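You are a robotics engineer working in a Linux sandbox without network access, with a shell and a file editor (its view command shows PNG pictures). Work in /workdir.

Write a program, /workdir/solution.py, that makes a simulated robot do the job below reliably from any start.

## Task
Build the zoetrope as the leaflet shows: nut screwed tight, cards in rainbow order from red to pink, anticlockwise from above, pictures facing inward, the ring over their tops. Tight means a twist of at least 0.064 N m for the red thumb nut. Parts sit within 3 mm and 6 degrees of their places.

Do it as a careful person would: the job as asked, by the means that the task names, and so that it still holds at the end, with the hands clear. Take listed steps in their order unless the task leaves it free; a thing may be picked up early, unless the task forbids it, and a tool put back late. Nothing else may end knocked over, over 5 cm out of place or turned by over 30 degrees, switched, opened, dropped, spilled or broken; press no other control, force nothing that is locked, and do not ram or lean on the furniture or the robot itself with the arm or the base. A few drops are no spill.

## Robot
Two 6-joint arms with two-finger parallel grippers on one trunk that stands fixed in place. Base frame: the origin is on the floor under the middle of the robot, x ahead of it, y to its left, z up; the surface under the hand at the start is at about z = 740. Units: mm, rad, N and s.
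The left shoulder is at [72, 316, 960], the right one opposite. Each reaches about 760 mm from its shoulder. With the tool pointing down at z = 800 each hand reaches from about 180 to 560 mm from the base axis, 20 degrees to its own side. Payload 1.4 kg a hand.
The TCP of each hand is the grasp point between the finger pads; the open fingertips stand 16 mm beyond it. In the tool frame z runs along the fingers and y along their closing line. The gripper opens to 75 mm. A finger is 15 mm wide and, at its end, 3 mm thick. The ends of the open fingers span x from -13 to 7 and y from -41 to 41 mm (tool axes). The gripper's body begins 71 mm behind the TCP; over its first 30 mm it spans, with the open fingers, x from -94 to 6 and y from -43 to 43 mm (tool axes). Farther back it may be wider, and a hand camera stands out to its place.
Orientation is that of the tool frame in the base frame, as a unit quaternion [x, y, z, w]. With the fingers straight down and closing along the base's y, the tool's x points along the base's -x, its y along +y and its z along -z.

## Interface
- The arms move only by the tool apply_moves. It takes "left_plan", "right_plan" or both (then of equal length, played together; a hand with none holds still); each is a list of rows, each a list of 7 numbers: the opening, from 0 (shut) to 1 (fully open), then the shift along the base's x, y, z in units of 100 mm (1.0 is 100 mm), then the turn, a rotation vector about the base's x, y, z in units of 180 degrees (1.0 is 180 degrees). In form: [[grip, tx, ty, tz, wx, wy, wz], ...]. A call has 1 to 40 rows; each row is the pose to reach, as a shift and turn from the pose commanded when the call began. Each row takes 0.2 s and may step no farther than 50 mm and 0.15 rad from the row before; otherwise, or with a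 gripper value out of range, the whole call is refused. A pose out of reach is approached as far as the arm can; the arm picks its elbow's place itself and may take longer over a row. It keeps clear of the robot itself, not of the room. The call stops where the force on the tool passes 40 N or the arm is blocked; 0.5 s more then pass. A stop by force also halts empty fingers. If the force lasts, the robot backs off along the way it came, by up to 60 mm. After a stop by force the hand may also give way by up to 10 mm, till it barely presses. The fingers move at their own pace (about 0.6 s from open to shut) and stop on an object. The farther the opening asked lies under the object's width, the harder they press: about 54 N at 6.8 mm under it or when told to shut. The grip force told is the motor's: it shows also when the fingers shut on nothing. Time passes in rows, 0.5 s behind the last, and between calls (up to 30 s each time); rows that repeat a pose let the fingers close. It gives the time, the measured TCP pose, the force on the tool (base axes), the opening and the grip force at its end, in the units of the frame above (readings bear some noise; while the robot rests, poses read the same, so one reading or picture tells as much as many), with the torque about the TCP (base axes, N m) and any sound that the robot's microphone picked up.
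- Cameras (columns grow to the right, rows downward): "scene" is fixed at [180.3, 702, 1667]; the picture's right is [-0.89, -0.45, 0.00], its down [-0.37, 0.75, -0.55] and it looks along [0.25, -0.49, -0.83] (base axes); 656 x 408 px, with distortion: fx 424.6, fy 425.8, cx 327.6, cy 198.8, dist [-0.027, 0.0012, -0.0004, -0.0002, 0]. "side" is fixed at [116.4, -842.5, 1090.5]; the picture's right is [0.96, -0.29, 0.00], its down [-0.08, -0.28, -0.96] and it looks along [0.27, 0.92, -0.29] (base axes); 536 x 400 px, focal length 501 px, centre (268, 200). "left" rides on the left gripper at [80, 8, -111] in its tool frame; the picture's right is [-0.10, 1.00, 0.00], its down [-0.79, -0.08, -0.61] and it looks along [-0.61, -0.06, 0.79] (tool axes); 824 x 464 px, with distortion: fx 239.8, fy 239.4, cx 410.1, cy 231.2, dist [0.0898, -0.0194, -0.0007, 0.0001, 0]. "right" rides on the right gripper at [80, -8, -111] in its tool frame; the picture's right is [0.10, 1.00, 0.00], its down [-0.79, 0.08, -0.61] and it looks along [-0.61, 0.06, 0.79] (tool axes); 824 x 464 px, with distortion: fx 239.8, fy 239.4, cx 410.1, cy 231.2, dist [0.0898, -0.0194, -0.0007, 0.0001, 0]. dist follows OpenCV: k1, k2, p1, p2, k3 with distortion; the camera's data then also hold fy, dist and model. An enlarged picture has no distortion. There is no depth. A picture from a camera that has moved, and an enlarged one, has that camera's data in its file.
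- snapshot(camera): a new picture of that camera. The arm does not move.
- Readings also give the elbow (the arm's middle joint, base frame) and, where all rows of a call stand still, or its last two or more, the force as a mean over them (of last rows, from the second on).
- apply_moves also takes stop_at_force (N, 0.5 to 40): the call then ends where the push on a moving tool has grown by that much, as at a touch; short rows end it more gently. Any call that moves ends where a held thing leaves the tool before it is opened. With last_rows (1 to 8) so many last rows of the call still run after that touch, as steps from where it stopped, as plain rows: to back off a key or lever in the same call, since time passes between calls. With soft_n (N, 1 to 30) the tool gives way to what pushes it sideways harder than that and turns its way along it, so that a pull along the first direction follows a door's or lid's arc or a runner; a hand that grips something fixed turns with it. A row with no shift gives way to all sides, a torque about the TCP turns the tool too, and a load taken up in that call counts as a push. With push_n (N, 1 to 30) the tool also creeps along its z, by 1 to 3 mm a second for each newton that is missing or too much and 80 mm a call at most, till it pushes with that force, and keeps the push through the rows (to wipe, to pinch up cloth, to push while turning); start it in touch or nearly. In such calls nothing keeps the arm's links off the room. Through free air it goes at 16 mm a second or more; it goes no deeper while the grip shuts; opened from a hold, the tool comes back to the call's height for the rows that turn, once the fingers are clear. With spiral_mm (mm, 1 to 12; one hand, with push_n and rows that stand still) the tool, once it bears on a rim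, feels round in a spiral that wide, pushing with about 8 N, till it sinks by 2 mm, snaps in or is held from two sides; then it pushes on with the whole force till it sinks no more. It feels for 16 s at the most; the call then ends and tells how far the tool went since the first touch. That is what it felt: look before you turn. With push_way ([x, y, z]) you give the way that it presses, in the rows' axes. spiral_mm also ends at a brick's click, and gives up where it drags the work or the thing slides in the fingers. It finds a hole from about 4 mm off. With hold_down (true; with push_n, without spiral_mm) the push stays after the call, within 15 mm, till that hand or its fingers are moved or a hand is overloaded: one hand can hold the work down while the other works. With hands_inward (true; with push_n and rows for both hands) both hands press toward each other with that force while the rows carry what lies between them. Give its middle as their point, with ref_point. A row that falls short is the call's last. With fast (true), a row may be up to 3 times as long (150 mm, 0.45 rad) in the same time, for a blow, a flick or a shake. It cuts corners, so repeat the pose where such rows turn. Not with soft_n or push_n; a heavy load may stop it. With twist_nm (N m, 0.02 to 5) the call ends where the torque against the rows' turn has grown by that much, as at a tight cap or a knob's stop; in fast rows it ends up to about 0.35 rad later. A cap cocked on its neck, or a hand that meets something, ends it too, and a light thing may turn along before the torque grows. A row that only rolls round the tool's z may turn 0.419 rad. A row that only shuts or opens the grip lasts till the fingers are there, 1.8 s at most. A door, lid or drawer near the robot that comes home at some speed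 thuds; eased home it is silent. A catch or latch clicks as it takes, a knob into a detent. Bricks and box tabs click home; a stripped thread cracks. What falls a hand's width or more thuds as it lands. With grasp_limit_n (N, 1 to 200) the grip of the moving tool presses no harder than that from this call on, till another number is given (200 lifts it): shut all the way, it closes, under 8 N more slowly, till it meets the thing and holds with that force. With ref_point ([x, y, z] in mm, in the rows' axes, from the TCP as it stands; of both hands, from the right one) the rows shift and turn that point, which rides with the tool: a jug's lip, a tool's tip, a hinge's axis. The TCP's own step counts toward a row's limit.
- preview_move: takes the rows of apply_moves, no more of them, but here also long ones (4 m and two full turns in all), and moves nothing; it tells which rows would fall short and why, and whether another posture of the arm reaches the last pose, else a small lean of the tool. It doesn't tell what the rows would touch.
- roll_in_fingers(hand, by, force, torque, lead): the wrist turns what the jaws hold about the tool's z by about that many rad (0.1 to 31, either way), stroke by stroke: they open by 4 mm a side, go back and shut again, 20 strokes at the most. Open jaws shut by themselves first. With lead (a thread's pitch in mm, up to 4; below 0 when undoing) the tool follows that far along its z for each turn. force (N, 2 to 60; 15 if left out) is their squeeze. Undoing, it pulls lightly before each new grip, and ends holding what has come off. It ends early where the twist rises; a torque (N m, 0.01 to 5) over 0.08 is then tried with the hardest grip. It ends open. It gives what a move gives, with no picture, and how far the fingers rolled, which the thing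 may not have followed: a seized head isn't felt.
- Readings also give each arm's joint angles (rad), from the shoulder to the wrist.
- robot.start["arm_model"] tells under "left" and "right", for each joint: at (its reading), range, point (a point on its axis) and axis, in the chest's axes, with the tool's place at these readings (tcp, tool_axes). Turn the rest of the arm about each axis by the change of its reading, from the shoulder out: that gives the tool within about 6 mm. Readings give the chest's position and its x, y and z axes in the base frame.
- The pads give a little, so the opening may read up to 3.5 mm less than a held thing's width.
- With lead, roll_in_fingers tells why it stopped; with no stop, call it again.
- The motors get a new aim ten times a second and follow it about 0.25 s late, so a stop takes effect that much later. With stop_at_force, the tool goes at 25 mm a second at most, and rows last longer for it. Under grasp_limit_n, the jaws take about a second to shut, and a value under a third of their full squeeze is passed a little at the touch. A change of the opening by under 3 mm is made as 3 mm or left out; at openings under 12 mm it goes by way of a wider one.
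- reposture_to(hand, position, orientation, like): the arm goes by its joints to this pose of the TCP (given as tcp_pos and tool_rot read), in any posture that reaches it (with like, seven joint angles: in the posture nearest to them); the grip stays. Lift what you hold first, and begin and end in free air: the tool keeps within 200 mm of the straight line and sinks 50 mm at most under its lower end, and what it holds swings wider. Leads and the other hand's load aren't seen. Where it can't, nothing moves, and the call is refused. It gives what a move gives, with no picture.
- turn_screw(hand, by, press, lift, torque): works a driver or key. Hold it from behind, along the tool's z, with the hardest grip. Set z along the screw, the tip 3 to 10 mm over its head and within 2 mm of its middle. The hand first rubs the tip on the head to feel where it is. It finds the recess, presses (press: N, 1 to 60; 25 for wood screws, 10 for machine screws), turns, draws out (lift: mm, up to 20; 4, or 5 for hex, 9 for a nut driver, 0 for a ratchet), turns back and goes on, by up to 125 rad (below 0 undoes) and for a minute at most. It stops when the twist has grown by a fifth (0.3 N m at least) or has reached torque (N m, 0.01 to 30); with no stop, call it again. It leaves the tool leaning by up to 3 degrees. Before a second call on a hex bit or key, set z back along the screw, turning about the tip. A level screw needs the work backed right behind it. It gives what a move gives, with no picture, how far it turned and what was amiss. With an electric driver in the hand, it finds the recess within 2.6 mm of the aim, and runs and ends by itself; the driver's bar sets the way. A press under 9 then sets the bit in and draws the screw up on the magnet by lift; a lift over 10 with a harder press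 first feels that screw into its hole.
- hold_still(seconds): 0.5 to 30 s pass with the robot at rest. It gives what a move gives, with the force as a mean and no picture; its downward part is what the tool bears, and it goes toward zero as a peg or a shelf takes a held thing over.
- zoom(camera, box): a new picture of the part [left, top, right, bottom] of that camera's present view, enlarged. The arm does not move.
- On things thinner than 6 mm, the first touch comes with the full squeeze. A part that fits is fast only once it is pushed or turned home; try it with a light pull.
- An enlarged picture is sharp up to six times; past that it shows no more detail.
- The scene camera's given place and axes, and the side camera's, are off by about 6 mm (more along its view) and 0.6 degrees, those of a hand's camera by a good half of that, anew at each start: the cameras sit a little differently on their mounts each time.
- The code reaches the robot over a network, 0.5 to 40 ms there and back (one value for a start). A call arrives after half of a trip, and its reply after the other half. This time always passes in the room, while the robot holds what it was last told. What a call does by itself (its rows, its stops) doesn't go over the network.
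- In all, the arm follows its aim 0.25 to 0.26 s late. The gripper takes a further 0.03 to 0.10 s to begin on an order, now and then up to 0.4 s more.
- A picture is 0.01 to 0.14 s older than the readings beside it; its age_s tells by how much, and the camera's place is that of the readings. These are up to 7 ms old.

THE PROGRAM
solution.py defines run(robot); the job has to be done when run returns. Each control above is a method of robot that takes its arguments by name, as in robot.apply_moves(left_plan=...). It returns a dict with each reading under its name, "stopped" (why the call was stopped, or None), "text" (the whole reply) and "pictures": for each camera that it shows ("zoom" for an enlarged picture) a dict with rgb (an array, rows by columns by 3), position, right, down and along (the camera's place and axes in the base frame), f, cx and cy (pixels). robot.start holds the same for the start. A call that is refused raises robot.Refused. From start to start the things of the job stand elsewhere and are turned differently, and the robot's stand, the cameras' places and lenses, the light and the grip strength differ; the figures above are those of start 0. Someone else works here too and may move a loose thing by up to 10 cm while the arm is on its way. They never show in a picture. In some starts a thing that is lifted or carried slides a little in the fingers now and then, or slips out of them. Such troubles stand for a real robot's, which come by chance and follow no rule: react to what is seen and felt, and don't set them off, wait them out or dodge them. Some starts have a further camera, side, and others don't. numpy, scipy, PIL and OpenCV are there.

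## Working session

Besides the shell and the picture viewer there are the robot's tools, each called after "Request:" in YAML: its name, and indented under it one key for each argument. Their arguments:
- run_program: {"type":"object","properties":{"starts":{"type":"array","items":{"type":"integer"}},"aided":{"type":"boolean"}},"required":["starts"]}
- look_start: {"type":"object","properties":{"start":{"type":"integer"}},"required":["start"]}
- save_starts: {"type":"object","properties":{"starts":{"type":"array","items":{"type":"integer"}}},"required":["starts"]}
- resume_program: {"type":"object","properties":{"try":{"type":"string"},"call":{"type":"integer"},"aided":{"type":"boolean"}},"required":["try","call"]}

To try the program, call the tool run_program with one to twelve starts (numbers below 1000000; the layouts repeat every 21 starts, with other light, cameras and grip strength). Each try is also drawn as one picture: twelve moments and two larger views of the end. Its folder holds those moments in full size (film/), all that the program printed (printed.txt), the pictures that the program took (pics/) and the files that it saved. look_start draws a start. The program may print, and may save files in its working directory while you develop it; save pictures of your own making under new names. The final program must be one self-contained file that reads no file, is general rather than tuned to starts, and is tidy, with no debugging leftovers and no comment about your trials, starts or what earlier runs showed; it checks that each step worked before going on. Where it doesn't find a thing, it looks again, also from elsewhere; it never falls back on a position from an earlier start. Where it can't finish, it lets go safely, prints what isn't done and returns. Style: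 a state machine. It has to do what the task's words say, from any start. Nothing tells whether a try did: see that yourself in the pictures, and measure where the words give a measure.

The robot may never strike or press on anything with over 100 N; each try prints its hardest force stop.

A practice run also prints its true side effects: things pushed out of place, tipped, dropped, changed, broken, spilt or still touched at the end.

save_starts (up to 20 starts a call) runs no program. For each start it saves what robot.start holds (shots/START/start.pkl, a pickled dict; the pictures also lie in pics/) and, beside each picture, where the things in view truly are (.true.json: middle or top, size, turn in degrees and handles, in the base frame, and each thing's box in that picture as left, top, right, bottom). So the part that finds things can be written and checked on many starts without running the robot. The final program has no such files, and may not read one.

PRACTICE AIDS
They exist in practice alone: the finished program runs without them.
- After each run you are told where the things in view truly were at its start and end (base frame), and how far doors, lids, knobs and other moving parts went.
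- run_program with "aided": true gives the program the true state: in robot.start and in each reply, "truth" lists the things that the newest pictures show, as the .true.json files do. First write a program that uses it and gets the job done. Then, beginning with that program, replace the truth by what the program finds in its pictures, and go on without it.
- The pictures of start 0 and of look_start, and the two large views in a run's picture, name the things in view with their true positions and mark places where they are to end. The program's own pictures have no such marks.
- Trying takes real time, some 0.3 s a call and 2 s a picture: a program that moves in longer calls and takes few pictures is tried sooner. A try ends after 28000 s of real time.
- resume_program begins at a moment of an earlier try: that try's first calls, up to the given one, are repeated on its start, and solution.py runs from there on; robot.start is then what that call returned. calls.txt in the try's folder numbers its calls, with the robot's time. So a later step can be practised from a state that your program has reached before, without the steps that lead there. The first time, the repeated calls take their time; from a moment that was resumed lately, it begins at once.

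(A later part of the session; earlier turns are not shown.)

```bash
cd /workdir && cat src/00_head.py src/10_arm.py
```

```text
"""Builds the zoetrope of the leaflet with two soft arms and their hand cameras.

The program surveys the table, calibrates both arms on what it sees, and then runs a
state machine through the leaflet's steps. Every pick and every fit is aimed by a
close look and checked afterwards. Units are mm, rad and N, in the base frame.
"""
import collections
import contextlib
import functools
import itertools
import math

import cv2
import numpy as np
from scipy.optimize import linear_sum_assignment
from scipy.spatial import ConvexHull

DEG = math.pi / 180
TABLE = 740.0
UP = np.array([0.0, 0.0, 1.0])


class Trouble(Exception):
    """A step did not work out."""


# ---------------------------------------------------------------- rigid motions

def turn(vector):
    """Rotation matrix of a rotation vector."""
    return cv2.Rodrigues(np.array(vector, float))[0]


def turn_vector(matrix):
    """Rotation vector of a rotation matrix."""
    axis = np.array([matrix[2, 1] - matrix[1, 2], matrix[0, 2] - matrix[2, 0],
                     matrix[1, 0] - matrix[0, 1]]) / 2
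    sine, cosine = np.linalg.norm(axis), (np.trace(matrix) - 1) / 2
    if sine < 1e-4 and cosine < 0:
        return cv2.Rodrigues(np.array(matrix))[0].ravel()
    return axis * (math.atan2(sine, cosine) / sine) if sine > 1e-12 else axis


def frame(position=(0, 0, 0), rotation=None):
    """4 x 4 pose from a position and a rotation matrix."""
    pose = np.eye(4)
    pose[:3, 3] = position
    if rotation is not None:
        pose[:3, :3] = rotation
    return pose


def upright(x, y, z=TABLE, yaw=0.0):
    return frame((x, y, z), turn((0, 0, yaw)))


def inverse(pose):
    return np.linalg.inv(pose)


def carry(pose, points):
    """Points given in a frame, as seen from outside it."""
    return np.asarray(points, float) @ pose[:3, :3].T + pose[:3, 3]


def shifted(pose, shift):
    return frame(shift) @ pose


def raised(pose, height):
    return shifted(pose, height * UP)


def tipped(point, angle):
    """A turn about the line along x through a point."""
    return frame(point, turn((angle, 0, 0))) @ frame(-np.asarray(point))


def nudge(step):
    """Pose of a small motion given as shift and rotation vector."""
    return frame(step[:3], turn(step[3:6]))


def into_frame(pose):
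    """Matrix that turns a small motion of a frame into one of a frame at `pose` within it."""
    rotation, skew = pose[:3, :3].T, np.cross(np.eye(3), pose[:3, 3])
    return np.block([[rotation, -rotation @ skew], [np.zeros((3, 3)), rotation]])


def difference(start, end):
    """Shift and rotation vector from one pose to another, in the outer axes."""
    return np.r_[end[:3, 3] - start[:3, 3], turn_vector(end[:3, :3] @ start[:3, :3].T)]


def blend(start, end, share):
    step = difference(start, end) * share
    return frame(start[:3, 3] + step[:3], turn(step[3:]) @ start[:3, :3])


def heading(vector):
    return math.atan2(vector[1], vector[0])


def wrap(angle, period=2 * math.pi):
    return (angle + period / 2) % period - period / 2


def apart(a, b):
    """Level distance between two points."""
    return math.hypot(a[0] - b[0], a[1] - b[1])


def lean(pose):
    """Angle between a frame's z and the vertical."""
    return math.acos(min(1.0, pose[2, 2]))


def level(pose, z=None):
    """The upright pose nearest to another."""
    return upright(*pose[:2, 3], pose[2, 3] if z is None else z, heading(pose[:3, 0]))


def tool_axes(facing, tilt=0.0, roll=0.0):
    """Fingers down with the camera looking along `facing`, tips tilted that way, then rolled."""
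    return turn((0, 0, facing)) @ turn((0, -tilt, 0)) @ turn((0, 0, roll)) @ np.diag([-1.0, 1, -1])


# ---------------------------------------------------------------- the hand's shape

TIP = 16.0
PAD_X = -1.0
FULL_OPENING = 75.0


class Hull:
    """A convex solid that tells how far points are outside it."""

    def __init__(self, corners):
        self.corners = np.array(corners, float)
        self.planes = np.unique(ConvexHull(self.corners).equations.round(4), axis=0)

    def distance(self, points):
        return (points @ self.planes[:, :-1].T + self.planes[:, -1]).max(-1)

    def hides(self, eye, points, margin):
        """Which points are behind the solid, grown by a margin, for an eye outside it."""
        start, end = (p @ self.planes[:, :-1].T + self.planes[:, -1] - margin for p in (eye, points))
        crossing = start / (start - end + 1e-9)
        enters = np.where(start > 0, np.where(end < 0, crossing, 1), 0).max(-1)
        return enters < np.where((start <= 0) & (end > 0), crossing, 1).min(-1)


def box_corners(*spans):
    return np.array(list(itertools.product(*spans)), float)


def finger_corners(opening):
    """Corner sets of the tips and roots of both fingers, in the tool frame."""
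    sections = [(TIP, -7.1, 2.9), (-11.2, -30.0, 7.8), (-58.0, -70.0, 28.0)]
    levels = [box_corners((back, 5.5), (opening / 2, opening / 2 + thick), (z,))
              for z, back, thick in sections]
    return [np.vstack(levels[i:i + 2]) * (1, side, 1) for side in (-1, 1) for i in (0, 1)]


def body_corners(opening):
    wide = max(45.0, opening / 2 + 30)
    return box_corners((-94, 7), (-wide, wide), (-101, -57))


@functools.lru_cache(maxsize=None)
def hand_solids(opening):
    """The hand as convex solids: fingers, body, wrist, camera and its bar."""
    rest = [box_corners((-90, 0), (-45, 45), (-260, -100)),
            box_corners((62, 108), (-24, 24), (-140, -96)),
            box_corners((0, 70), (-14, 14), (-130, -108))]
    return [Hull(c) for c in finger_corners(opening) + [body_corners(opening)] + rest]


# ---------------------------------------------------------------- one arm

JOINTS = [0, 1, 3, 4, 5, 6]
LEAST_ELBOW = 0.35
# Spread of the calibration terms: joint zeros, mount shift and turn, sag, camera turn, tool shift.
FAULT_SPREAD = np.r_[[2 * DEG] * 6, [8.0] * 3, [1 * DEG] * 3, [0.5 * DEG] * 3,
                     [0.35 * DEG] * 3, [1.0] * 3]
USUAL_SAG = np.array([0.2, 0.6, 0.5]) * DEG
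JOINT_STIFFNESS = np.array([400, 400, 400, 10, 10, 10]) * 1000.0


def quaternion_matrix(quaternion):
    x, y, z, w = np.array(quaternion, float) / np.linalg.norm(quaternion)
    skew = np.array([[0, -z, y], [z, 0, -x], [-y, x, 0]])
    return np.eye(3) + 2 * w * skew + 2 * skew @ skew


def nearest_rotation(matrix):
    u, _, vt = np.linalg.svd(np.array(matrix, float))
    return u @ vt


class Arm:
    """Kinematics, calibration, motion and camera of one arm.

    `chain` gives poses as the robot reads them, `tool` where the fingers truly are.
    """

    def __init__(self, robot, name):
        self.robot, self.name = robot, name
        model, chest = robot.start["arm_model"][name], np.array(robot.start["chest position"])
        self.zero = np.array(model["at"])[JOINTS]
        self.limits = np.array(model["range"])[JOINTS] + (0.03, -0.03)
        self.limits[2, 0] = LEAST_ELBOW
        self.pivots = np.array(model["point"])[JOINTS] + chest
        self.axes = np.array(model["axis"])[JOINTS]
        self.axes /= np.linalg.norm(self.axes, axis=1)[:, None]
        self.home = frame(model["tcp"] + chest, nearest_rotation(model["tool_axes"]).T)
        self.base = self.pivots[0]
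        self.side = math.copysign(1, self.base[1])
        self.faults = np.zeros(len(FAULT_SPREAD))
        self.read(robot.start)
        self.aim, self.grip, self.unsure = self.joints.copy(), self.opening, False
        self.lens = Picture(robot.start["pictures"][name])
        self.mount = inverse(self.chain(self.joints)[0]) @ self.lens.read_pose
        self.camera_shift = np.zeros(3)
        self.load, self.hold, self.way_out, self.parked = None, None, None, False
        self.table_tone = np.array([0.1, 0.24, 4.9])

    # -- kinematics

    def chain(self, joints):
        """Tool pose, joint axes and joint points of the ideal arm."""
        pose, axes, pivots = np.eye(4), [], []
        for axis, pivot, angle in zip(self.axes, self.pivots, joints - self.zero):
            axes.append(pose[:3, :3] @ axis)
            pivots.append(carry(pose, pivot))
            rotation = turn(axis * angle)
            pose = pose @ frame(pivot - rotation @ pivot, rotation)
        return pose @ self.home, np.array(axes), np.array(pivots)

    def tool(self, joints, faults=None):
        """True tool pose at these joint readings."""
        faults = self.faults if faults is None else faults
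        pivots = self.chain(joints)[2]
        outward = pivots[1, :2] - self.base[:2]
        levers = (pivots[5, :2] - pivots[1:4, :2]) @ outward / np.linalg.norm(outward)
        bent = joints + faults[:6] + np.r_[0, (USUAL_SAG + faults[12:15]) * levers / 400, 0, 0]
        mounting = frame(self.base) @ nudge(faults[6:12]) @ frame(-self.base)
        return mounting @ self.chain(bent)[0] @ frame(faults[18:21])

    def camera_in_tool(self, faults=None):
        faults = self.faults if faults is None else faults
        return frame(TIP * UP, turn(faults[15:18])) @ shifted(self.mount, self.camera_shift - TIP * UP)

    def solve(self, pose, seed=None, as_read=False):
        """Joint readings that bring the tool to a pose, or None where it is out of reach."""
        joints = self.first_guess(pose) if seed is None else seed.copy()
        weights = np.array([1, 1, 1, 200, 200, 200.0])
        low, high = (-np.inf, np.inf) if as_read else self.limits.T
        last = np.inf
        for count in range(30):
            ideal, axes, pivots = self.chain(joints)
            error = difference(ideal if as_read else self.tool(joints), pose) * weights
            size = np.linalg.norm(error)
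            if size < 0.02:
                return joints
            if count > 5 and size > 0.9 * last:
                break
            last = size
            jacobian = np.vstack([np.cross(axes, ideal[:3, 3] - pivots).T, axes.T]) * weights[:, None]
            step = np.linalg.solve(jacobian.T @ jacobian + 9 * np.eye(6), jacobian.T @ error)
            joints = np.clip(joints + step * min(1, 0.5 / np.abs(step).max()), low, high)
        return joints if as_read else None

    def first_guess(self, pose):
        wrist = carry(pose, (-44, 0, -200))
        joints = np.array([heading(wrist - self.base) * self.axes[0, 2], 0.6, 1.3, 1.0, math.pi / 2, 0])
        ideal, axes, _ = self.chain(joints)
        rest = ideal[:3, :3].T @ pose[:3, :3]
        roll = math.atan2(rest[1, 0] - rest[0, 1], rest[0, 0] + rest[1, 1])
        joints[5] = np.clip(roll * np.sign(axes[5] @ ideal[:3, 2]), -2, 2)
        return joints

    def bearing(self, point):
        return heading(np.asarray(point)[:2] - self.base[:2])

    def distance(self, point):
        return apart(point, self.base)

    def polar(self, bearing, radius, z, tilt=0.0, roll=0.0, swivel=0.0):
        """A tool pose given round the arm's base; `swivel` turns the tilted tool about the vertical."""
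        position = (self.base[0] + radius * math.cos(bearing), self.base[1] + radius * math.sin(bearing), z)
        return frame(position, tool_axes(bearing + swivel, tilt, roll))

    # -- readings

    def read(self, reply):
        name = self.name
        pose = frame(reply[name + "_tcp_pos"], quaternion_matrix(reply[name + "_tool_rot"]))
        self.joints = self.solve(pose, np.array(reply[name + "_joint angles"])[JOINTS], as_read=True)
        self.opening = reply[name + "_opening"]

    @property
    def pose(self):
        return self.tool(self.joints)

    @property
    def aimed(self):
        return self.tool(self.aim)

    # -- motion

    def play(self, path, grip=None, **options):
        """Runs through joint readings, one a row. Tells whether a twist that was asked for stopped it."""
        self.grip = self.grip if grip is None else grip
        for first in range(0, len(path), 40):
            part, origin = path[first:first + 40], self.chain(self.aim)[0]
            steps = [difference(origin, self.chain(joints)[0]) for joints in part]
            rows = [[min(1.0, self.grip / FULL_OPENING), *(s[:3] / 100), *(s[3:] / math.pi)] for s in steps]
            try:
                reply = self.robot.apply_moves(**{self.name + "_plan": np.array(rows).tolist()}, **options)
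            except self.robot.Refused as refusal:
                raise Trouble(f"a move of the {self.name} arm was refused: {refusal}") from None
            self.read(reply)
            self.aim = (self.joints if reply["stopped"] else part[-1]).copy()
            self.unsure |= bool(reply["stopped"])
            if reply["stopped"] and "twist_nm" in options:
                return True
            if reply["stopped"]:
                raise Trouble(f"the {self.name} arm was stopped: {reply['stopped']}")
        return False

    def paced(self, start, along, count):
        """At least `count` rows along a path from share 0 to 1, eased at both ends."""
        count = max(1, math.ceil(count))
        while True:
            times = np.arange(1, count + 1) / count
            path = [along(t - 0.3 * math.sin(2 * math.pi * t) / (2 * math.pi)) for t in times]
            poses = [self.chain(joints)[0] for joints in [start] + path]
            steps = np.array([difference(a, b) for a, b in zip(poses, poses[1:])])
            if np.linalg.norm(steps[:, :3], axis=1).max() < 48 and np.linalg.norm(steps[:, 3:], axis=1).max() < 0.145:
                return path
            if count > 200:
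                raise Trouble(f"the {self.name} arm has no smooth way")
            count = math.ceil(count * 1.2)

    def following(self, poses, seed=None):
        """Joint readings for tool poses that lie close to each other."""
        path = [self.aim if seed is None else seed]
        for pose in poses:
            path.append(self.solve(pose, path[-1]))
            if path[-1] is None:
                raise Trouble(f"the {self.name} arm cannot reach along its way")
        return path[1:]

    def line(self, goal, pace):
        """Rows of a straight move from the aimed pose; `pace` is in mm a row."""
        start, step = self.aimed, difference(self.aimed, goal)
        count = 1.3 * max(np.linalg.norm(step[:3]) / pace, np.linalg.norm(step[3:]) / min(0.12, pace / 100))
        return self.paced(self.aim, lambda share: self.following([blend(start, goal, share)])[0], count)

    def move(self, goal, pace=12.0, grip=None):
        self.play(self.line(goal, pace), grip)

    def move_by(self, shift, pace=8.0, grip=None):
        self.move(shifted(self.aimed, shift), pace, grip)

    def back_out(self, pace=8.0):
        """Leaves the work by the way that was noted for it."""
        self.move(self.tool(self.within_reach(self.way_out, self.aim)), pace)

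    def steer(self, goal, pace=8.0):
        """Moves so that the tool itself, which trails its aim, comes to a pose."""
        step, aimed = difference(self.pose, goal), self.aimed
        self.move(frame(aimed[:3, 3] + step[:3], turn(step[3:]) @ aimed[:3, :3]), pace)

    def settle(self, goal, within=0.8):
        for _ in range(3):
            step = difference(self.pose, goal)
            if np.linalg.norm(step[:3]) < within and np.linalg.norm(step[3:]) < within * DEG:
                return
            self.steer(goal)

    def swivel(self, axis, in_tool, start, end, pace, grip=None, **options):
        """Turns about the z of a frame, which lies at `in_tool` in the tool; `pace` is in rad a row."""
        angles = np.linspace(start, end, math.ceil(abs(end - start) / pace) + 1)
        poses = [axis @ upright(0, 0, 0, angle) @ inverse(in_tool) for angle in angles]
        approach = self.line(poses[0], 8.0)
        return self.play(approach + self.following(poses[1:], approach[-1]), grip, **options)

    def pressing(self, joints, force):
        """The aim at which the soft joints, held at these readings, press the fingertips on with a force."""
        pose, axes, pivots = self.chain(joints)
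        return joints + np.cross(axes, carry(pose, TIP * UP) - pivots) @ force / JOINT_STIFFNESS

    @property
    def held_up(self):
        """How far the tool stands above its aim."""
        return self.pose[2, 3] - self.aimed[2, 3]

    def within_reach(self, pose, seed=None):
        """Joint readings for a pose, tilted outward and then drawn toward the base as far as the reach demands."""
        inward = np.r_[self.base[:2] - pose[:2, 3], 0] / self.distance(pose[:3, 3])
        for tilt, pull in [(tilt, 0) for tilt in range(0, 21, 3)] + [(21, pull) for pull in range(0, 260, 15)]:
            rotation = turn(np.cross(UP, inward) * tilt * DEG) @ pose[:3, :3]
            joints = self.solve(frame(pose[:3, 3] + pull * inward, rotation), seed)
            if joints is not None:
                return joints
        return self.aim if seed is None else seed

    def above(self, joints, height):
        pose = self.tool(joints)
        return self.within_reach(raised(pose, height - pose[2, 3]), joints) if height > pose[2, 3] else joints

    def through(self, stations, pace=38.0):
        """Rows from the aimed joint readings by way of others."""
        path = [self.aim]
        for station in stations:
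            start = path[-1]
            step = difference(self.chain(start)[0], self.chain(station)[0])
            count = 1.3 * max(np.linalg.norm(step[:3]) / pace, np.linalg.norm(step[3:]) / 0.14)
            if count > 0.01:
                path += self.paced(start, lambda share: start + share * (station - start), count + 1)
        return path[1:]

    def go_through(self, stations, grip=None):
        """Moves through free air by way of joint readings. There, an aim that a stop has left unsure shows again."""
        self.play(self.through(stations) or [self.aim], grip)
        if self.unsure:
            self.aim, self.unsure = self.joints.copy(), False

    def set_grip(self, opening, **options):
        self.play([self.aim], opening, **options)

    # -- camera

    def snapshot(self):
        return self.placed(self.robot.snapshot(camera=self.name)["pictures"][self.name])

    def close_up(self, points):
        """An enlarged picture that holds these points."""
        seen = carry(inverse(self.pose @ self.camera_in_tool()), points)
        pixels = self.lens.pixels(seen)
        size = np.array([self.lens.width, self.lens.height], float)
        half = size / 2 * np.clip((np.ptp(pixels, axis=0) / size).max(), 1 / 6, 0.8)
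        middle = np.clip((pixels.min(0) + pixels.max(0)) / 2, half, size - half)
        box = [int(v) for v in np.r_[middle - half, middle + half].round()]
        return self.placed(self.robot.zoom(camera=self.name, box=box)["pictures"]["zoom"])

    def placed(self, data):
        picture = Picture(data)
        picture.arm, picture.opening = self, self.opening
        picture.joints = self.solve(picture.read_pose @ inverse(self.mount), self.joints, as_read=True)
        picture.locate()
        return picture
```

```bash
cd /workdir && cat src/20_picture.py src/25_shapes.py
```

```text
# ---------------------------------------------------------------- pictures and edges

# Ways in which the colour changes when an outline is crossed outward. Weights that sum
# to zero act on logarithms, so shadows and colour casts do not show in them.
LIGHTER = np.array([1, 1, 1]) / 3
WARMER = np.array([1.0, 0, -1])
LESS_RED = np.array([-1.0, 1, 0])
WIDEST_VIEW = 1.8


class Picture:
    """A picture from a hand camera, with its lens and its pose."""

    def __init__(self, data):
        self.image = cv2.GaussianBlur(data["rgb"].astype(np.float32), (0, 0), 0.7)
        self.height, self.width = self.image.shape[:2]
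        self.read_pose = frame(data["position"], nearest_rotation([data[k] for k in ("right", "down", "along")]).T)
        self.focal = np.array([data["f"], data.get("fy", data["f"])])
        self.centre = np.array([data["cx"], data["cy"]]) - 0.5
        self.distortion = data.get("dist", [0] * 5)

    def locate(self):
        """Works out the true pose and what the hand hides, by the arm's present calibration."""
        in_tool = self.arm.camera_in_tool()
        self.tool = self.arm.tool(self.joints)
        self.pose = self.tool @ in_tool
        self.blind, self.screens = [], []
        for corners in finger_corners(self.opening) + [body_corners(self.opening)]:
            seen = carry(inverse(in_tool), corners)
            self.blind.append(Hull(seen[:, :2] / seen[:, 2:]))

    def screened_by(self, things, subject=None):
        """Leaves out from now on what these things hide. The subject's main body hides nothing."""
        self.screens = [(solid, inverse(thing.pose) @ self.pose) for thing in things
                        for solid in thing.kind.solids[thing.kind.bodies if thing is subject else 0:]]
        return self

    def pixels(self, seen):
        """Pixel positions of points in the camera's frame."""
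        depth = np.maximum(seen[..., 2], 1.0)
        x, y = seen[..., 0] / depth, seen[..., 1] / depth
        k1, k2, p1, p2, k3 = self.distortion
        r2 = x * x + y * y
        capped = np.minimum(r2, WIDEST_VIEW ** 2)
        gain = 1 + capped * (k1 + capped * (k2 + capped * k3))
        bent = [x * gain + 2 * p1 * x * y + p2 * (r2 + 2 * x * x), y * gain + p1 * (r2 + 2 * y * y) + 2 * p2 * x * y]
        return np.stack(bent, -1) * self.focal + self.centre

    def pixel_of(self, point):
        return self.pixels(carry(inverse(self.pose), point))

    def on_table(self, pixel, z=TABLE + 8):
        """The point at a height that shows at a pixel."""
        slopes = np.zeros(2)
        for _ in range(20):
            slopes += (pixel - self.pixels(np.r_[slopes, 1] * 100)) / self.focal * 0.8
        ray = self.pose[:3, :3] @ np.r_[slopes, 1]
        return self.pose[:3, 3] + ray * (z - self.pose[2, 3]) / min(ray[2], -0.05)

    def shows(self, seen, margin=0.015):
        """Which points in the camera's frame are in the picture and not behind the hand."""
        slopes = seen[..., :2] / np.maximum(seen[..., 2:], 1.0)
        pixels = self.pixels(seen)
        shown = (seen[..., 2] > 20) & (np.linalg.norm(slopes, axis=-1) < WIDEST_VIEW)
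        shown &= ((pixels > 3) & (pixels < (self.width - 4, self.height - 4))).all(-1)
        for hull in self.blind if margin is not None else []:
            shown &= hull.distance(slopes) > margin
        for solid, camera in self.screens:
            shown &= ~solid.hides(camera[:3, 3], carry(camera, seen), 1.2)
        return shown

    def sample(self, pixels):
        grid = pixels.reshape(len(pixels), -1, 2).astype(np.float32)
        colours = cv2.remap(self.image, grid, None, cv2.INTER_LINEAR, borderMode=cv2.BORDER_REPLICATE)
        return colours.reshape(*pixels.shape[:-1], 3)

    def colours(self, points):
        """Logarithmic colours at points of the room, and which of them are in view."""
        seen = carry(inverse(self.pose), points)
        return np.log(self.sample(self.pixels(seen)) + 6), self.shows(seen)

    def edge_offsets(self, pixels, normals, change, reach):
        """Distance to the best edge along each normal, and that edge's strength."""
        places = np.arange(-reach - 1.5, reach + 1.51, 0.5)
        across = pixels[:, None] + places[None, :, None] * normals[:, None]
        along = (normals[:, ::-1] * (1, -1))[:, None]
        profile = sum(self.sample(across + k * along) for k in (-1, 0, 1)) / 3
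        if abs(change.sum()) < 1e-6:
            signal = np.log(profile + 10) @ change
        else:
            signal = profile @ change
            signal /= np.abs(signal).max(1, keepdims=True) + 10
        slope, places = (signal[:, 3:] - signal[:, :-3]) / 1.5, (places[3:] + places[:-3]) / 2
        before, peak, after = slope[:, :-2], slope[:, 1:-1], slope[:, 2:]
        strength = np.where((peak >= before) & (peak >= after), peak, 0)
        offsets = places[1:-1] + 0.25 * (before - after) / np.minimum(before - 2 * peak + after, -1e-9)
        best = np.arange(len(pixels)), np.argmax(strength * np.exp(-0.5 * (places[1:-1] / (1.2 * reach)) ** 2), 1)
        return offsets[best], strength[best]


class Outline:
    """Points on an edge of a thing, their tangents, a point on the inner side, and the colour change."""

    def __init__(self, points, tangents, inner, change):
        self.points, self.change = np.array(points, float), change
        self.tangents = np.broadcast_to(np.array(tangents, float), self.points.shape)
        self.inner = np.broadcast_to(np.array(inner, float), self.points.shape)

    def only(self, keep):
        return Outline(self.points[keep], self.tangents[keep], self.inner[keep], self.change)


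def joined(outlines):
    parts = [np.vstack([getattr(o, key) for o in outlines]) for key in ("points", "tangents", "inner")]
    return Outline(*parts, outlines[0].change)


def segment(start, end, count, inner, change, margin=0.1):
    start, end = np.array(start, float), np.array(end, float)
    shares = np.linspace(margin, 1 - margin, count)[:, None] if count > 1 else np.array([[0.5]])
    return Outline(start + shares * (end - start), (end - start) / np.linalg.norm(end - start), inner, change)


def ring_points(radius, z, count, phase=0.0):
    angles = phase + (np.arange(count) + 0.5) * 2 * math.pi / count
    return np.c_[radius * np.cos(angles), radius * np.sin(angles), np.broadcast_to(z, count)]


def circle(radius, z, count, change):
    points = ring_points(radius, z, count)
    return Outline(points, np.cross(UP, points) / radius, (0, 0, z), change)


def turned(profile, eye, count, change):
    """Contour of a turned shape. Its profile runs up the outside, as corners (radius, z)."""
    profile, parts = np.array(profile, float), []
    spokes = ring_points(1, 0, count, heading(eye))
    runs = np.diff(profile, axis=0)
    normals = [run[1] * spokes - run[0] * UP for run in runs / np.linalg.norm(runs, axis=1)[:, None]]
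    for (radius, z), before, after in zip(profile[1:], normals, normals[1:]):
        points = radius * spokes + z * UP
        on_contour = ((eye - points) * before).sum(1) * ((eye - points) * after).sum(1) < 0
        parts.append(Outline(points, np.cross(UP, spokes), points - before - after, change).only(on_contour))
    return joined(parts)


def box_contour(size, eye, counts, change, odd_face=None):
    """Contour of a box that stands on the origin, leaving out a face of another colour."""
    half = np.array(size) / 2
    middle, parts = half * UP, []
    faces = {(axis, side): side * half[axis] * np.eye(3)[axis] for axis in range(3) for side in (-1, 1)}
    shown = [(axis, side) for axis, side in faces
             if side * (eye - middle)[axis] > half[axis] and (axis, side) != odd_face]
    for face, other in itertools.product(shown, faces):
        if other not in shown and other[0] != face[0]:
            axis = 3 - face[0] - other[0]
            point, run = middle + faces[face] + faces[other], faces[axis, 1]
            parts.append(segment(point - run, point + run, counts[axis], middle + faces[face], change,
                                 0.05 if half[axis] > 5 else 0.35))
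    return joined(parts)


class Sighting:
    """Points of one thing, and the lines in one picture on which they were seen."""

    def __init__(self, picture, points, targets, normals, expected=0):
        self.picture, self.expected = picture, expected
        self.points, self.targets, self.normals = points, targets, normals

    @classmethod
    def of_edges(cls, picture, in_camera, outlines, reach, margin=0.015):
        found, expected = [(np.zeros((0, 3)), np.zeros((0, 2)), np.zeros((0, 2)))], 0
        for outline in outlines(inverse(in_camera)[:3, 3]):
            outline = outline.only(picture.shows(carry(in_camera, outline.points), margin))
            if not len(outline.points):
                continue
            expected += len(outline.points)
            pixels, ahead, inner = (picture.pixels(carry(in_camera, p)) for p in (
                outline.points, outline.points + 0.2 * outline.tangents, outline.inner))
            normals = (ahead - pixels)[:, ::-1] * (1, -1)
            normals /= np.linalg.norm(normals, axis=1)[:, None] + 1e-9
            normals *= np.sign(((pixels - inner) * normals).sum(1))[:, None]
            offsets, strength = picture.edge_offsets(pixels, normals, outline.change, reach)
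            keep = strength > 0.018
            found.append((outline.points[keep], (pixels + offsets[:, None] * normals)[keep], normals[keep]))
        return cls(picture, *(np.vstack(part) for part in zip(*found)), expected)

    @classmethod
    def of_middle(cls, picture, pixel):
        return cls(picture, np.array([8 * UP] * 2), np.array([pixel] * 2), np.eye(2))

    def misses(self, in_camera, shift=0.0):
        return ((self.picture.pixels(carry(in_camera, self.points) + shift) - self.targets) * self.normals).sum(1)

    def normal_equations(self, in_camera, tolerance):
        """Robust least squares for a small motion of the thing in its own frame."""
        misses = self.misses(in_camera)
        slopes = np.stack([self.misses(in_camera, 0.05 * in_camera[:3, k]) - misses for k in range(3)], 1) / 0.05
        jacobian = np.c_[slopes, np.cross(self.points, slopes)]
        weights = 1 / (1 + (misses / tolerance) ** 2) ** 2 / (1 + len(misses) / 30) / max(0.4, tolerance / 2) ** 2
        return jacobian.T @ (jacobian * weights[:, None]), jacobian.T @ (misses * weights)

    def pulled(self, in_camera, step, prior, tolerances):
        """The small motion of the thing that suits the lines best, starting from `step`."""
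        for tolerance in tolerances:
            matrix, vector = self.normal_equations(in_camera @ nudge(step), tolerance)
            step = step - np.linalg.solve(matrix + prior, vector + prior @ step)
        return step

    def hits(self, in_camera, within):
        return int((np.abs(self.misses(in_camera)) < within).sum())


def firmness(spread, pivot):
    """Weights against small motions of a thing whose pose is good to `spread` at a point of it."""
    scaled = into_frame(frame(pivot)) / np.array(spread, float)[:, None]
    return scaled.T @ scaled


class Fit:
    """Pose of a thing by its edges, from a guess that is good to `spread` along the thing's axes.

    The edges are sought within `reach` mm of the guess, then of places round it. `share` is
    the part of them that was met.
    """

    def __init__(self, picture, guess, outlines, spread, reach, margin=0.015, camera=None, pivot=(0, 0, 0)):
        in_camera = inverse(picture.pose if camera is None else camera) @ guess
        middle = np.vstack([outline.points for outline in outlines(inverse(in_camera)[:3, 3])]).mean(0)
        scale = picture.focal[0] / np.linalg.norm(carry(in_camera, middle))
        prior, self.share = firmness(spread, pivot), -1.0
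        for start in [np.zeros(3), *ring_points(reach, 0, 8, math.pi / 8)]:
            step = np.r_[start @ in_camera[:3, :3], 0, 0, 0]
            for pixels in np.geomspace(max(3.0, reach * scale * (0.6 if start.any() else 1)), 2.5, 5):
                sighting = Sighting.of_edges(picture, in_camera @ nudge(step), outlines, pixels, margin)
                step = sighting.pulled(in_camera, step, prior, (pixels, pixels / 2, pixels / 3))
            share = sighting.hits(in_camera @ nudge(step), max(1.2, 0.3 * scale)) / max(8, sighting.expected)
            if share > self.share + 0.08:
                self.pose, self.step, self.share = guess @ nudge(step), step, share
            if self.share > 0.85:
                break


def finger_outlines(opening):
    """Contour of both fingers as their own camera sees them."""
    parts = []
    for side in (-1, 1):
        def at(x, thick, z):
            return x, side * (opening / 2 + thick), z
        runs = [(at(5.44, 0.6, TIP), at(5.44, 2.2, TIP), 3), (at(5.44, 2.78, TIP), at(5.37, 7.67, -11.2), 10),
                (at(5.37, 7.67, -11.2), at(5.45, 21.73, -45), 8), (at(4.5, 0, TIP), at(-6, 0, 15.9), 5),
                (at(-7.05, 0, 15.87), at(-30.3, 0.52, -12), 10)]
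        parts += [segment(a, b, count, at(0, 2, -5), LIGHTER) for a, b, count in runs]
    return lambda eye: [joined(parts)]


# ---------------------------------------------------------------- the parts' shapes
# Each part's frame has its origin under its middle and z up. A card's picture faces its y.

SLOT_APOTHEM, SLOT_LENGTH, SLOT_WIDTH, SLOT_DEPTH, DISC_TOP = 67.1, 46.6, 3.2, 15.0, 17.9
RACK_SIZE, RACK_SLOTS, RACK_FLOOR, RACK_PLAY = (270.0, 50.0, 18.0), (-99.0, -33.0, 33.0, 99.0), 5.0, 7 * DEG
CARD_SIZE = (46.0, 2.75, 85.0)
SPINDLE_TIP = 115.0


def stand_outlines(eye):
    return [turned([(0, 0), (60.8, 0), (62, 1.2), (62, 12.4), (60.8, 13.6), (14, 28)], eye, 48, -WARMER)]


def turntable_outlines(eye):
    return [turned([(0, 0), (76, 0), (77, 1), (77, 16.8), (75.9, 17.9), (0, 17.9)], eye, 48, WARMER)]


def slot_pose(index):
    """A slot's mouth in the turntable's frame, turned as its card is to stand."""
    return upright(0, 0, DISC_TOP, index * math.pi / 4) @ upright(SLOT_APOTHEM, 0, 0, math.pi / 2)


def slot_outlines(indices):
    corners = np.array([(-1, -1, 0), (1, -1, 0), (1, 1, 0), (-1, 1, 0)]) * (SLOT_LENGTH / 2, SLOT_WIDTH / 2, 0)
    outline = joined([segment(*carry(slot_pose(index), corners[[i, i - 1]]), (2, 8)[i % 2], slot_pose(index)[:3, 3],
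                              LIGHTER, (0.35, 0.04)[i % 2]) for index in indices for i in range(4)])
    return lambda eye: [outline]


def ring_outlines(eye):
    return [turned([(68, 0), (79, 0), (79.5, 0.5), (79.5, 15), (78.5, 16), (59.5, 16), (58.6, 15.1), (58.6, 0),
                    (68, 0)], eye, 48, LIGHTER)]


def collar_outlines(eye):
    return [turned([(0, 0), (10.1, 0), (10.75, 0.65), (10.75, 11.35), (10.1, 12), (0, 12)], eye, 24, -WARMER)]


def nut_outlines(eye):
    return [turned([(0, 4.7), (13.35, 4.7), (13.35, 12.9), (12.65, 14), (0, 14)], eye, 64, LESS_RED)]


def rack_outlines(eye):
    return [box_contour(RACK_SIZE, eye, (16, 4, 2), -WARMER)]


def card_outlines(change):
    return lambda eye: [box_contour(CARD_SIZE, eye, (10, 3, 16), change, (1, 1))]


def drum(*profile):
    """A convex turned shape, given its corners as (radius, z)."""
    return Hull(np.vstack([ring_points(1.02 * radius, z, 16) for radius, z in profile]))


def block(length, width, height):
    return Hull(box_corners((-length / 2, length / 2), (-width / 2, width / 2), (0, height)))


def hoop(inner, outer, height):
    """A ring as convex pieces."""
    rims = [ring_points(radius, z, 12) for radius in (inner, 1.03 * outer) for z in (0, height)]
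    return [Hull([rim[i - k] for rim in rims for k in (0, 1)]) for i in range(12)]


def lathe(*profile):
    """Points on a turned shape, given its corners as (radius, z)."""
    points = []
    for start, end in zip(profile, profile[1:]):
        for radius, z in np.linspace(start, end, 2 + int(math.dist(start, end) / 8)):
            points.append(ring_points(radius, z, max(6, int(radius))))
    return np.vstack(points)


def slab(length, width, height):
    """Points on the top and the sides of a box that stands on the origin."""
    spans = [np.linspace(low, high, 2 + int((high - low) / 8))
             for low, high in ((-length / 2, length / 2), (-width / 2, width / 2), (0, height))]
    points = box_corners(*spans)
    return points[(np.abs(points) >= np.array([length / 2, width / 2, height]) - 0.01).any(1)]


class Kind:
    """How a kind of thing looks and how it is held.

    The first `bodies` of its solids carry its outlines. The fingers close on `width`,
    with their tips at the height `floor`.
    """

    def __init__(self, material, radii, outlines, surface, solids, width=0.0, floor=0.0, bodies=1):
        self.material, (self.inner, self.outer) = material, radii
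        self.outlines, self.surface, self.solids, self.bodies = outlines, surface, solids, bodies
        self.width, self.floor = width, floor
        self.height = surface[:, 2].max()
        self.corners = np.vstack([solid.corners for solid in solids])


KINDS = {
    "stand": Kind("wood", (0, 62), stand_outlines,
                  lathe((62, 0), (62, 13), (14, 28), (14, 40), (4, 40), (4, SPINDLE_TIP)),
                  [drum((62, 0), (62, 13), (14, 28)), drum((14, 28), (14, 40)), drum((4, 40), (4, SPINDLE_TIP))],
                  8, 75),
    "turntable": Kind("white", (0, 77), turntable_outlines, lathe((77, 0), (77, 18), (16, 18), (16, 40), (4, 40)),
                      [drum((77, 0), (77, 18)), drum((16, 18), (16, 40))], 32, 22),
    "ring": Kind("black", (58, 80), ring_outlines, lathe((58, 0), (58, 16), (80, 16), (80, 0)),
                 hoop(58, 80, 16), 21, 3, bodies=12),
    "collar": Kind("brass", (3, 11), collar_outlines, lathe((11, 0), (11, 12), (4, 12)),
                   [drum((11, 0), (11, 12))], 22, 3),
    "nut": Kind("red", (0, 14), nut_outlines, lathe((9, 0), (14, 4), (14, 14), (3, 14)),
                [drum((9, 0), (14, 4), (14, 14))], 28, 4),
    "rack": Kind("wood", (0, 137), rack_outlines, slab(*RACK_SIZE), [block(*RACK_SIZE)]),
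    "card": Kind(None, (0, 23), None, slab(*CARD_SIZE), [block(*CARD_SIZE)], 3, 65),
}


class Thing:
    """A thing and its pose. The things of one `group` stand on each other and move as one."""

    def __init__(self, name, pose):
        self.name, self.kind, self.pose = name, KINDS[name], pose
        self.label, self.colour, self.group = name, None, [self]

    @property
    def place(self):
        return self.pose[:3, 3]

    @property
    def resting(self):
        """Its pose, with its group set upright on the table."""
        return level(self.pose, TABLE + self.place[2] - self.group[0].place[2])

    @property
    def surface(self):
        return carry(self.pose, self.kind.surface)

    def move_to(self, pose):
        motion = pose @ inverse(self.pose)
        for member in self.group:
            member.pose = motion @ member.pose

    def leave(self):
        if self is not self.group[0]:
            self.group.remove(self)
            self.group = [self]

    def join(self, other, pose):
        """Comes to stand on another thing, at a pose in that one's frame."""
        self.leave()
        self.pose, self.group = other.pose @ pose, other.group
        self.group.append(self)
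```

```bash
cd /workdir && cat src/30_chart.py src/40_calibration.py
```

```text
# ---------------------------------------------------------------- finding things by colour

CELL = 3.0
GRID = np.stack(np.broadcast_arrays(np.arange(240, 830, CELL)[:, None], np.arange(-560, 800, CELL), TABLE + 8), -1)
# From logarithms of red, green and blue to a tone: red over green, green over blue, brightness.
TO_TONE = np.array([[1, -1, 0], [0, 1, -1], [1 / 3, 1 / 3, 1 / 3]]).T
# Tones of the materials against the table's: lower and upper bounds.
MATERIALS = {
    "table": ((-0.05, -0.09, -0.8), (0.06, 0.09, 0.5)),
    "wood": ((0.14, 0.10, -0.8), (0.42, 0.48, 0.6)),
    "brass": ((0.04, 0.42, -1.6), (0.42, 2.5, 0.6)),
    "red": ((0.55, -0.6, -1.6), (2.5, 0.2, 0.5)),
    "white": ((-0.2, -0.36, -0.6), (-0.05, -0.13, 0.9)),
    "black": ((-0.25, -0.55, -3.0), (0.02, -0.12, -0.65)),
}


def table_tone(tones, start):
    """The commonest tone near a first guess."""
    centre = np.array(start[:2])
    for width in (0.15, 0.1, 0.06, 0.04, 0.03):
        weights = np.exp(-0.5 * ((tones[:, :2] - centre) ** 2).sum(1) / width ** 2) + 1e-12
        centre = weights @ tones[:, :2] / weights.sum()
    return np.r_[centre, np.percentile(tones[weights >= 0.5 * weights.max(), 2], 60)]


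def is_made_of(material, tones):
    low, high = MATERIALS[material]
    return ((tones > low) & (tones < high)).all(-1)


def annulus(inner, outer):
    span = np.arange(-math.ceil(outer / CELL), math.ceil(outer / CELL) + 1) * CELL
    radii = np.hypot(span[:, None], span)
    return ((radii >= inner) & (radii <= outer)).astype(np.float32)


def peaks(score, least, spacing):
    """Places and heights of the highest separate peaks."""
    score, found = score.copy(), []
    while score.max() > least and len(found) < 6:
        place = GRID[np.unravel_index(score.argmax(), score.shape)]
        distances = np.linalg.norm(GRID - place, axis=-1)
        top = (distances < spacing / 2) & (score > 0.92 * score.max())
        found.append((GRID[top].mean(0), float(score.max())))
        score[distances < spacing] = 0
    return found


class Chart:
    """A picture laid flat on the table, sorted by material."""

    def __init__(self, picture, height=0.0):
        colours, self.shown = picture.colours(GRID + height * UP)
        self.tones = colours @ TO_TONE
        middle = self.shown & (GRID[..., 0] > 320) & (GRID[..., 0] < 640)
        rays = picture.pose[:3, 3] - GRID
        self.steepness = (rays[..., 2] / np.linalg.norm(rays, axis=-1)) ** 4
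        if middle.sum() > 300:
            picture.arm.table_tone = table_tone(self.tones[middle][::3], picture.arm.table_tone)
        self.tones -= picture.arm.table_tone

    def share(self, material, kernel):
        """The material's share under a kernel, and how much of the kernel is in view."""
        kernel = kernel / kernel.sum()
        matter = (is_made_of(material, self.tones) & self.shown).astype(np.float32)
        total, seen = (cv2.filter2D(m, -1, kernel, borderType=cv2.BORDER_CONSTANT)
                       for m in (matter, self.shown.astype(np.float32)))
        return total / np.maximum(seen, 0.05), seen

    def find(self, kind, least, bare=True):
        """Where a round thing lies, on the bare table or among others."""
        material, inner, outer = kind.material, kind.inner, kind.outer
        inside, seen = self.share(material, annulus(inner, outer))
        around, around_seen = self.share("table", annulus(outer + 12, outer + 24))
        beyond = self.share(material, annulus(outer + 2, outer + 14))[0]
        score = (inside - beyond) * (np.clip(around / 0.6, 0, 1) ** 2 if bare else 1)
        score *= np.clip(seen / 0.7, 0, 1) * np.clip(around_seen / 0.5, 0, 1)
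        return peaks(score, least, max(24.0, 1.5 * outer))


def table_room(pictures, things):
    """For each cell, how far it is from the table's edge and from whatever else is on it but the things."""
    charts = [Chart(picture, -8.0) for picture in pictures]
    weights = [chart.shown * chart.steepness for chart in charts]
    bare = sum(w * is_made_of("table", chart.tones) for w, chart in zip(weights, charts)) > 0.4 * sum(weights) + 1e-3
    bare = cv2.morphologyEx(bare.astype(np.uint8), cv2.MORPH_OPEN, np.ones((5, 5), np.uint8))
    _, labels, sizes, _ = cv2.connectedComponentsWithStats(bare)
    main = np.argwhere((sizes[:, cv2.CC_STAT_AREA] > 1500)[labels] & (bare > 0))
    top = cv2.fillConvexPoly(np.zeros_like(bare), cv2.convexHull(main[:, ::-1].astype(np.int32)), 1)
    for thing in things:
        local = np.abs(carry(inverse(thing.pose), GRID)[..., :2])
        if thing.name == "rack":
            bare |= (local < np.array(RACK_SIZE[:2]) / 2 + 45).all(-1)
        else:
            bare |= np.linalg.norm(local, axis=-1) < thing.kind.outer + 25
    usable = cv2.morphologyEx(bare, cv2.MORPH_CLOSE, np.ones((9, 9), np.uint8)) & top
    return cv2.distanceTransform(np.pad(usable, 1), cv2.DIST_L2, 5)[1:-1, 1:-1] * CELL


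# ---------------------------------------------------------------- telling the cards apart

# The cards in rainbow order, with their tones against white.
RAINBOW = {"red": (1.1, 0.13), "orange": (0.64, 1.07), "yellow": (0.21, 1.3), "green": (-0.59, 0.68),
           "teal": (-0.87, 0.0), "blue": (-0.3, -0.55), "purple": (0.5, -0.75), "pink": (0.5, -0.2)}
WHITE = np.array([-0.1, -0.22])
FACE = box_corners(np.arange(-15, 16, 3), (0,), np.arange(21, 80, 2))


def read_face(card, pictures, things):
    """A card's tone, and a number that is above zero if its picture faces its y."""
    readings, weights = [np.zeros(3)], [1e-9]
    for picture in pictures:
        colours, shown = picture.screened_by(things, card).colours(carry(card.pose, FACE))
        if shown.mean() > 0.9:
            eye = carry(inverse(card.pose), picture.pose[:3, 3]) - FACE.mean(0)
            tones = (colours[shown] @ TO_TONE - picture.arm.table_tone)[:, :2] - WHITE
            strength = np.linalg.norm(tones, axis=1)
            pictured = np.median(strength) < 0.55 * np.percentile(strength, 96)
            side = np.sign(eye[1]) * (1 if pictured else -1)
            readings.append(np.r_[tones[strength >= np.percentile(strength, 93)].mean(0), side])
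            weights.append((1e5 * abs(eye[1]) / np.linalg.norm(eye) ** 3) ** 3)
    reading = np.average(readings, 0, weights)
    return reading[:2], reading[2]


def name_cards(cards, pictures, things):
    """Gives each card its colour and turns its frame to its picture."""
    tones, sides = zip(*(read_face(card, pictures, things) for card in cards))
    misses = np.linalg.norm(np.array(tones)[:, None] - np.array(list(RAINBOW.values())), axis=-1)
    for index, choice in zip(*linear_sum_assignment(misses ** 2)):
        card, colour = cards[index], list(RAINBOW)[choice]
        if misses[index, choice] > 0.6 * np.linalg.norm(RAINBOW[colour]) or abs(sides[index]) < 0.3:
            raise Trouble(f"the {colour} card is not clearly seen")
        card.colour, card.label = colour, colour + " card"
        card.pose = card.pose @ upright(0, 0, 0, 0 if sides[index] > 0 else math.pi)


def card_change(colour):
    """How the colour changes from a card to the pale things behind it."""
    change = np.linalg.solve(TO_TONE.T, np.r_[np.array([0.1, 0.15]) - RAINBOW[colour], 0])
    return 1.2 * change / np.linalg.norm(change)


# ---------------------------------------------------------------- a card seen edge on

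def first_step(picture, pixels, change, least):
    """The first sharp change of colour along a line of pixels half a pixel apart, or None."""
    across = (pixels[-1] - pixels[0])[::-1] * (1, -1) / math.dist(pixels[-1], pixels[0])
    profile = np.log(picture.sample(pixels[:, None] + np.outer((-2, 0, 2), across)).mean(1) + 25)
    sharp = (profile[10:-6] - profile[6:-10]) / 2 - (profile[16:] - profile[:-16]) / 8
    strength = np.linalg.norm(sharp, axis=1) if change is None else sharp @ change
    strong = np.flatnonzero(strength > max(least, (0.99 if change is LIGHTER else 0.5) * strength.max()))
    if not len(strong):
        return None
    peak = strong[0] + np.argmax(strength[strong[0]:strong[0] + 12])
    weights = np.clip(strength - 0.6 * strength[peak], 0, None) * (np.abs(np.arange(len(strength)) - peak) < 4)
    return weights @ pixels[8:-8] / weights.sum()


def card_corners(picture, pose, change):
    """Where the narrow side of a card begins, where it bends into the top, and where the top ends."""
    in_camera = inverse(picture.pose) @ pose
    side, half, top = math.copysign(1, inverse(in_camera)[0, 3]), CARD_SIZE[0] / 2, CARD_SIZE[2]
    runs = [([(half, 28), (half, 0), (half, -34)], change, 0.015),
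            ([(half, top - 22), (half, top), (half - 14, top)], LIGHTER, 0.005),
            ([(16 - half, top), (-half, top), (-18 - half, top)], None, 0.04)]
    found = [(np.zeros((0, 3)), np.zeros((0, 2)), np.zeros((0, 2)))]
    for run, sign, least in runs:
        points = np.array([(side * x, 0, z) for x, z in run])
        start, corner, end = picture.pixels(carry(in_camera, points))
        pixels = np.vstack([np.linspace(a, b, max(12, int(2 * math.dist(a, b))), endpoint=False)
                            for a, b in ((start, corner), (corner, end))])
        target = first_step(picture, pixels, sign, least)
        if target is not None and picture.shows(carry(in_camera, points[1:2]), None)[0]:
            found.append((points[1:2], target[None], (end - start)[None] / math.dist(start, end)))
    return Sighting(picture, *(np.vstack(part) for part in zip(*found)))


def fit_card(picture, card, guess, across, within, pivot):
    """Pose of a card by its long edges and its corners, and the share of the edges that was met.

    `across` is the spread of its shift across its plane and of its lean and turn, `within`
    that of its shift along its width and height and of its turn in its plane.
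    """
    change, spread = card_change(card.colour), (1e-3, across[0], 1e-3, across[1], 1e-5, across[2])
    pose = Fit(picture, guess, card_outlines(change), spread, 5, 0.005, pivot=pivot).pose
    prior = firmness((within[0], 1e-3, within[1], 1e-5, within[2], 1e-5), pivot)
    step = card_corners(picture, pose, change).pulled(inverse(picture.pose) @ pose, np.zeros(6), prior, (60, 30, 12, 5, 2, 1))
    fit = Fit(picture, pose @ nudge(step), card_outlines(change), spread, 2, 0.005, pivot=pivot)
    return fit.pose, fit.share
# ---------------------------------------------------------------- calibration

# How far a single view may stray from the calibrated arm.
VIEW_SPREAD = np.r_[[0.7] * 3, [0.15 * DEG] * 3]
ROUND_PARTS = {"stand": 1, "turntable": 1, "ring": 1, "nut": 1, "collar": 2}


class Adjustment:
    """Fits both arms' faults and the things' places on the table to many pictures at once."""

    def __init__(self, arms, pictures):
        self.arms, self.pictures = arms, pictures
        self.strays = np.zeros((len(pictures), 6))
        self.slopes = [self.fault_slopes(picture) for picture in pictures]

    @staticmethod
    def camera(picture, faults=None):
        return picture.arm.tool(picture.joints, faults) @ picture.arm.camera_in_tool(faults)

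    def fault_slopes(self, picture):
        back, size = inverse(self.camera(picture)), FAULT_SPREAD * 0.01
        moved = [back @ self.camera(picture, picture.arm.faults + change) for change in np.diag(size)]
        return np.array([difference(np.eye(4), pose) for pose in moved]).T / size

    def relocate(self):
        for picture, stray in zip(self.pictures, self.strays):
            picture.locate()
            picture.pose = picture.pose @ nudge(stray)

    def improve(self, things, sightings, tolerance):
        """One step of robust least squares on sightings given as (picture, thing, sighting)."""
        count = len(FAULT_SPREAD)
        spread = np.r_[np.tile(FAULT_SPREAD, 2), np.tile(VIEW_SPREAD, len(self.pictures)),
                       np.ravel([(100, 100, 0.1 if thing.name == "rack" else 1e-4) for thing in things])]
        state = np.r_[self.arms[0].faults, self.arms[1].faults, self.strays.ravel(), np.zeros(3 * len(things))]
        matrix, vector = np.diag(1 / spread ** 2), state / spread ** 2
        first_thing = 2 * count + self.strays.size
        for view, index, sighting in sightings:
            picture = self.pictures[view]
            in_camera = inverse(picture.pose) @ things[index].pose
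            a, b = sighting.normal_equations(in_camera, tolerance)
            by_camera = -into_frame(in_camera)
            slopes = np.c_[by_camera @ self.slopes[view], by_camera, np.eye(6)[:, [0, 1, 5]]]
            terms = np.r_[self.arms.index(picture.arm) * count + np.arange(count),
                          2 * count + 6 * view + np.arange(6), first_thing + 3 * index + np.arange(3)]
            matrix[np.ix_(terms, terms)] += slopes.T @ a @ slopes
            vector[terms] += slopes.T @ b
        state = state - np.linalg.solve(matrix, vector)
        self.arms[0].faults, self.arms[1].faults = state[:count], state[count:2 * count]
        self.strays = state[2 * count:first_thing].reshape(-1, 6)
        for thing, (x, y, yaw) in zip(things, state[first_thing:].reshape(-1, 3)):
            thing.pose = thing.pose @ upright(x, y, 0, yaw)
        self.relocate()

    def fit_edges(self, things, reaches):
        """Tells, for each thing, how many of its edge points were met."""
        for reach in reaches:
            sightings = []
            for (view, picture), (index, thing) in itertools.product(enumerate(self.pictures), enumerate(things)):
                sighting = Sighting.of_edges(picture, inverse(picture.pose) @ thing.pose, thing.kind.outlines, reach)
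                if len(sighting.points) >= max(6, 0.4 * sighting.expected):
                    sightings.append((view, index, sighting))
            for tolerance in (reach / 1.5, reach / 3):
                self.improve(things, sightings, tolerance)
        hits = np.zeros(len(things))
        for view, index, sighting in sightings:
            hits[index] += sighting.hits(inverse(self.pictures[view].pose) @ things[index].pose, 1.0)
        return hits


def clusters(spots, radius):
    """Middles and weights of the groups among (place, score) pairs, the best first."""
    spots, groups = list(spots), []
    while spots:
        places, weights = np.array([p for p, _ in spots]), np.array([s for _, s in spots]) ** 3
        near = np.linalg.norm(places[:, None] - places, axis=-1) < radius
        members = near[np.argmax(near @ weights)]
        groups.append((np.average(places[members], 0, weights[members]), weights[members].sum()))
        spots = [spot for spot, taken in zip(spots, members) if not taken]
    return groups


def find_racks(charts, stand):
    """The long wooden bars."""
    weights = [chart.shown * chart.steepness for chart in charts]
    votes = [is_made_of("wood", chart.tones) * 1.0 - is_made_of("table", chart.tones) for chart in charts]
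    evidence = (sum(w * v for w, v in zip(weights, votes)) / (sum(weights) + 0.05)).astype(np.float32)
    evidence[np.linalg.norm(GRID - stand.place, axis=-1) < 75] = -1
    span = np.arange(-54, 55) * CELL
    angles, scores = np.arange(0, 180, 3) * DEG, []
    for angle in angles:
        along = np.abs(span[:, None] * math.cos(angle) + span * math.sin(angle))
        across = np.abs(span * math.cos(angle) - span[:, None] * math.sin(angle))
        inside, rim = (along < 135) & (across < 25), (along < 155) & (across < 40)
        kernel = (inside * 2.0 - rim) / inside.sum()
        scores.append(cv2.filter2D(evidence, -1, kernel.astype(np.float32), borderType=cv2.BORDER_CONSTANT))
    best, turned = np.max(scores, 0), np.argmax(scores, 0)
    racks = []
    while len(racks) < 2 and best.max() > 0.5:
        index = np.unravel_index(best.argmax(), best.shape)
        racks.append(Thing("rack", upright(*GRID[index][:2], TABLE, angles[turned[index]])))
        local = np.abs(carry(inverse(racks[-1].pose), GRID))
        best[(local[..., 0] < 220) & (local[..., 1] < 50)] = 0
    return racks


def calibrate(arms, pictures):
    """Calibrates both arms on the things that the pictures show, and returns those things."""
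    adjustment = Adjustment(arms, pictures)
    charts = [Chart(picture) for picture in pictures]
    things, sightings = [], []
    for name in ("stand", "turntable", "ring", "nut"):
        spots = [(view, *spot) for view, chart in enumerate(charts) for spot in chart.find(KINDS[name], 0.4)[:1]]
        for middle, _ in clusters([spot[1:] for spot in spots], 90)[:1]:
            sightings += [(view, len(things), Sighting.of_middle(pictures[view], pictures[view].pixel_of(place)))
                          for view, place, _ in spots if apart(place, middle) < 130]
            things.append(Thing(name, upright(*middle[:2])))
    for tolerance in (40, 25, 15, 10, 7, 5, 4):
        adjustment.improve(things, sightings, tolerance)
    adjustment.fit_edges(things, (14, 9, 6))
    charts, things = [Chart(picture) for picture in pictures], []
    for name, count in ROUND_PARTS.items():
        spots = [spot for chart in charts for spot in chart.find(KINDS[name], 0.55)]
        things += [Thing(name, upright(*middle[:2])) for middle, _ in clusters(spots, 20)[:count]]
    if things and things[0].name == "stand":
        things += find_racks(charts, things[0])
    hits = adjustment.fit_edges(things, (8, 5, 3, 2))
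    return [thing for thing, count in zip(things, hits) if count >= 12]


def calibrate_fingers(arm, picture):
    """Finds where the camera sits against the fingers."""
    fit = Fit(picture, np.eye(4), finger_outlines(picture.opening), [3.0] * 3 + [1e-4] * 3, 6, None,
              arm.camera_in_tool())
    if fit.share > 0.4:
        arm.camera_shift = arm.camera_shift - fit.pose[:3, 3]
    return fit.share > 0.4
```

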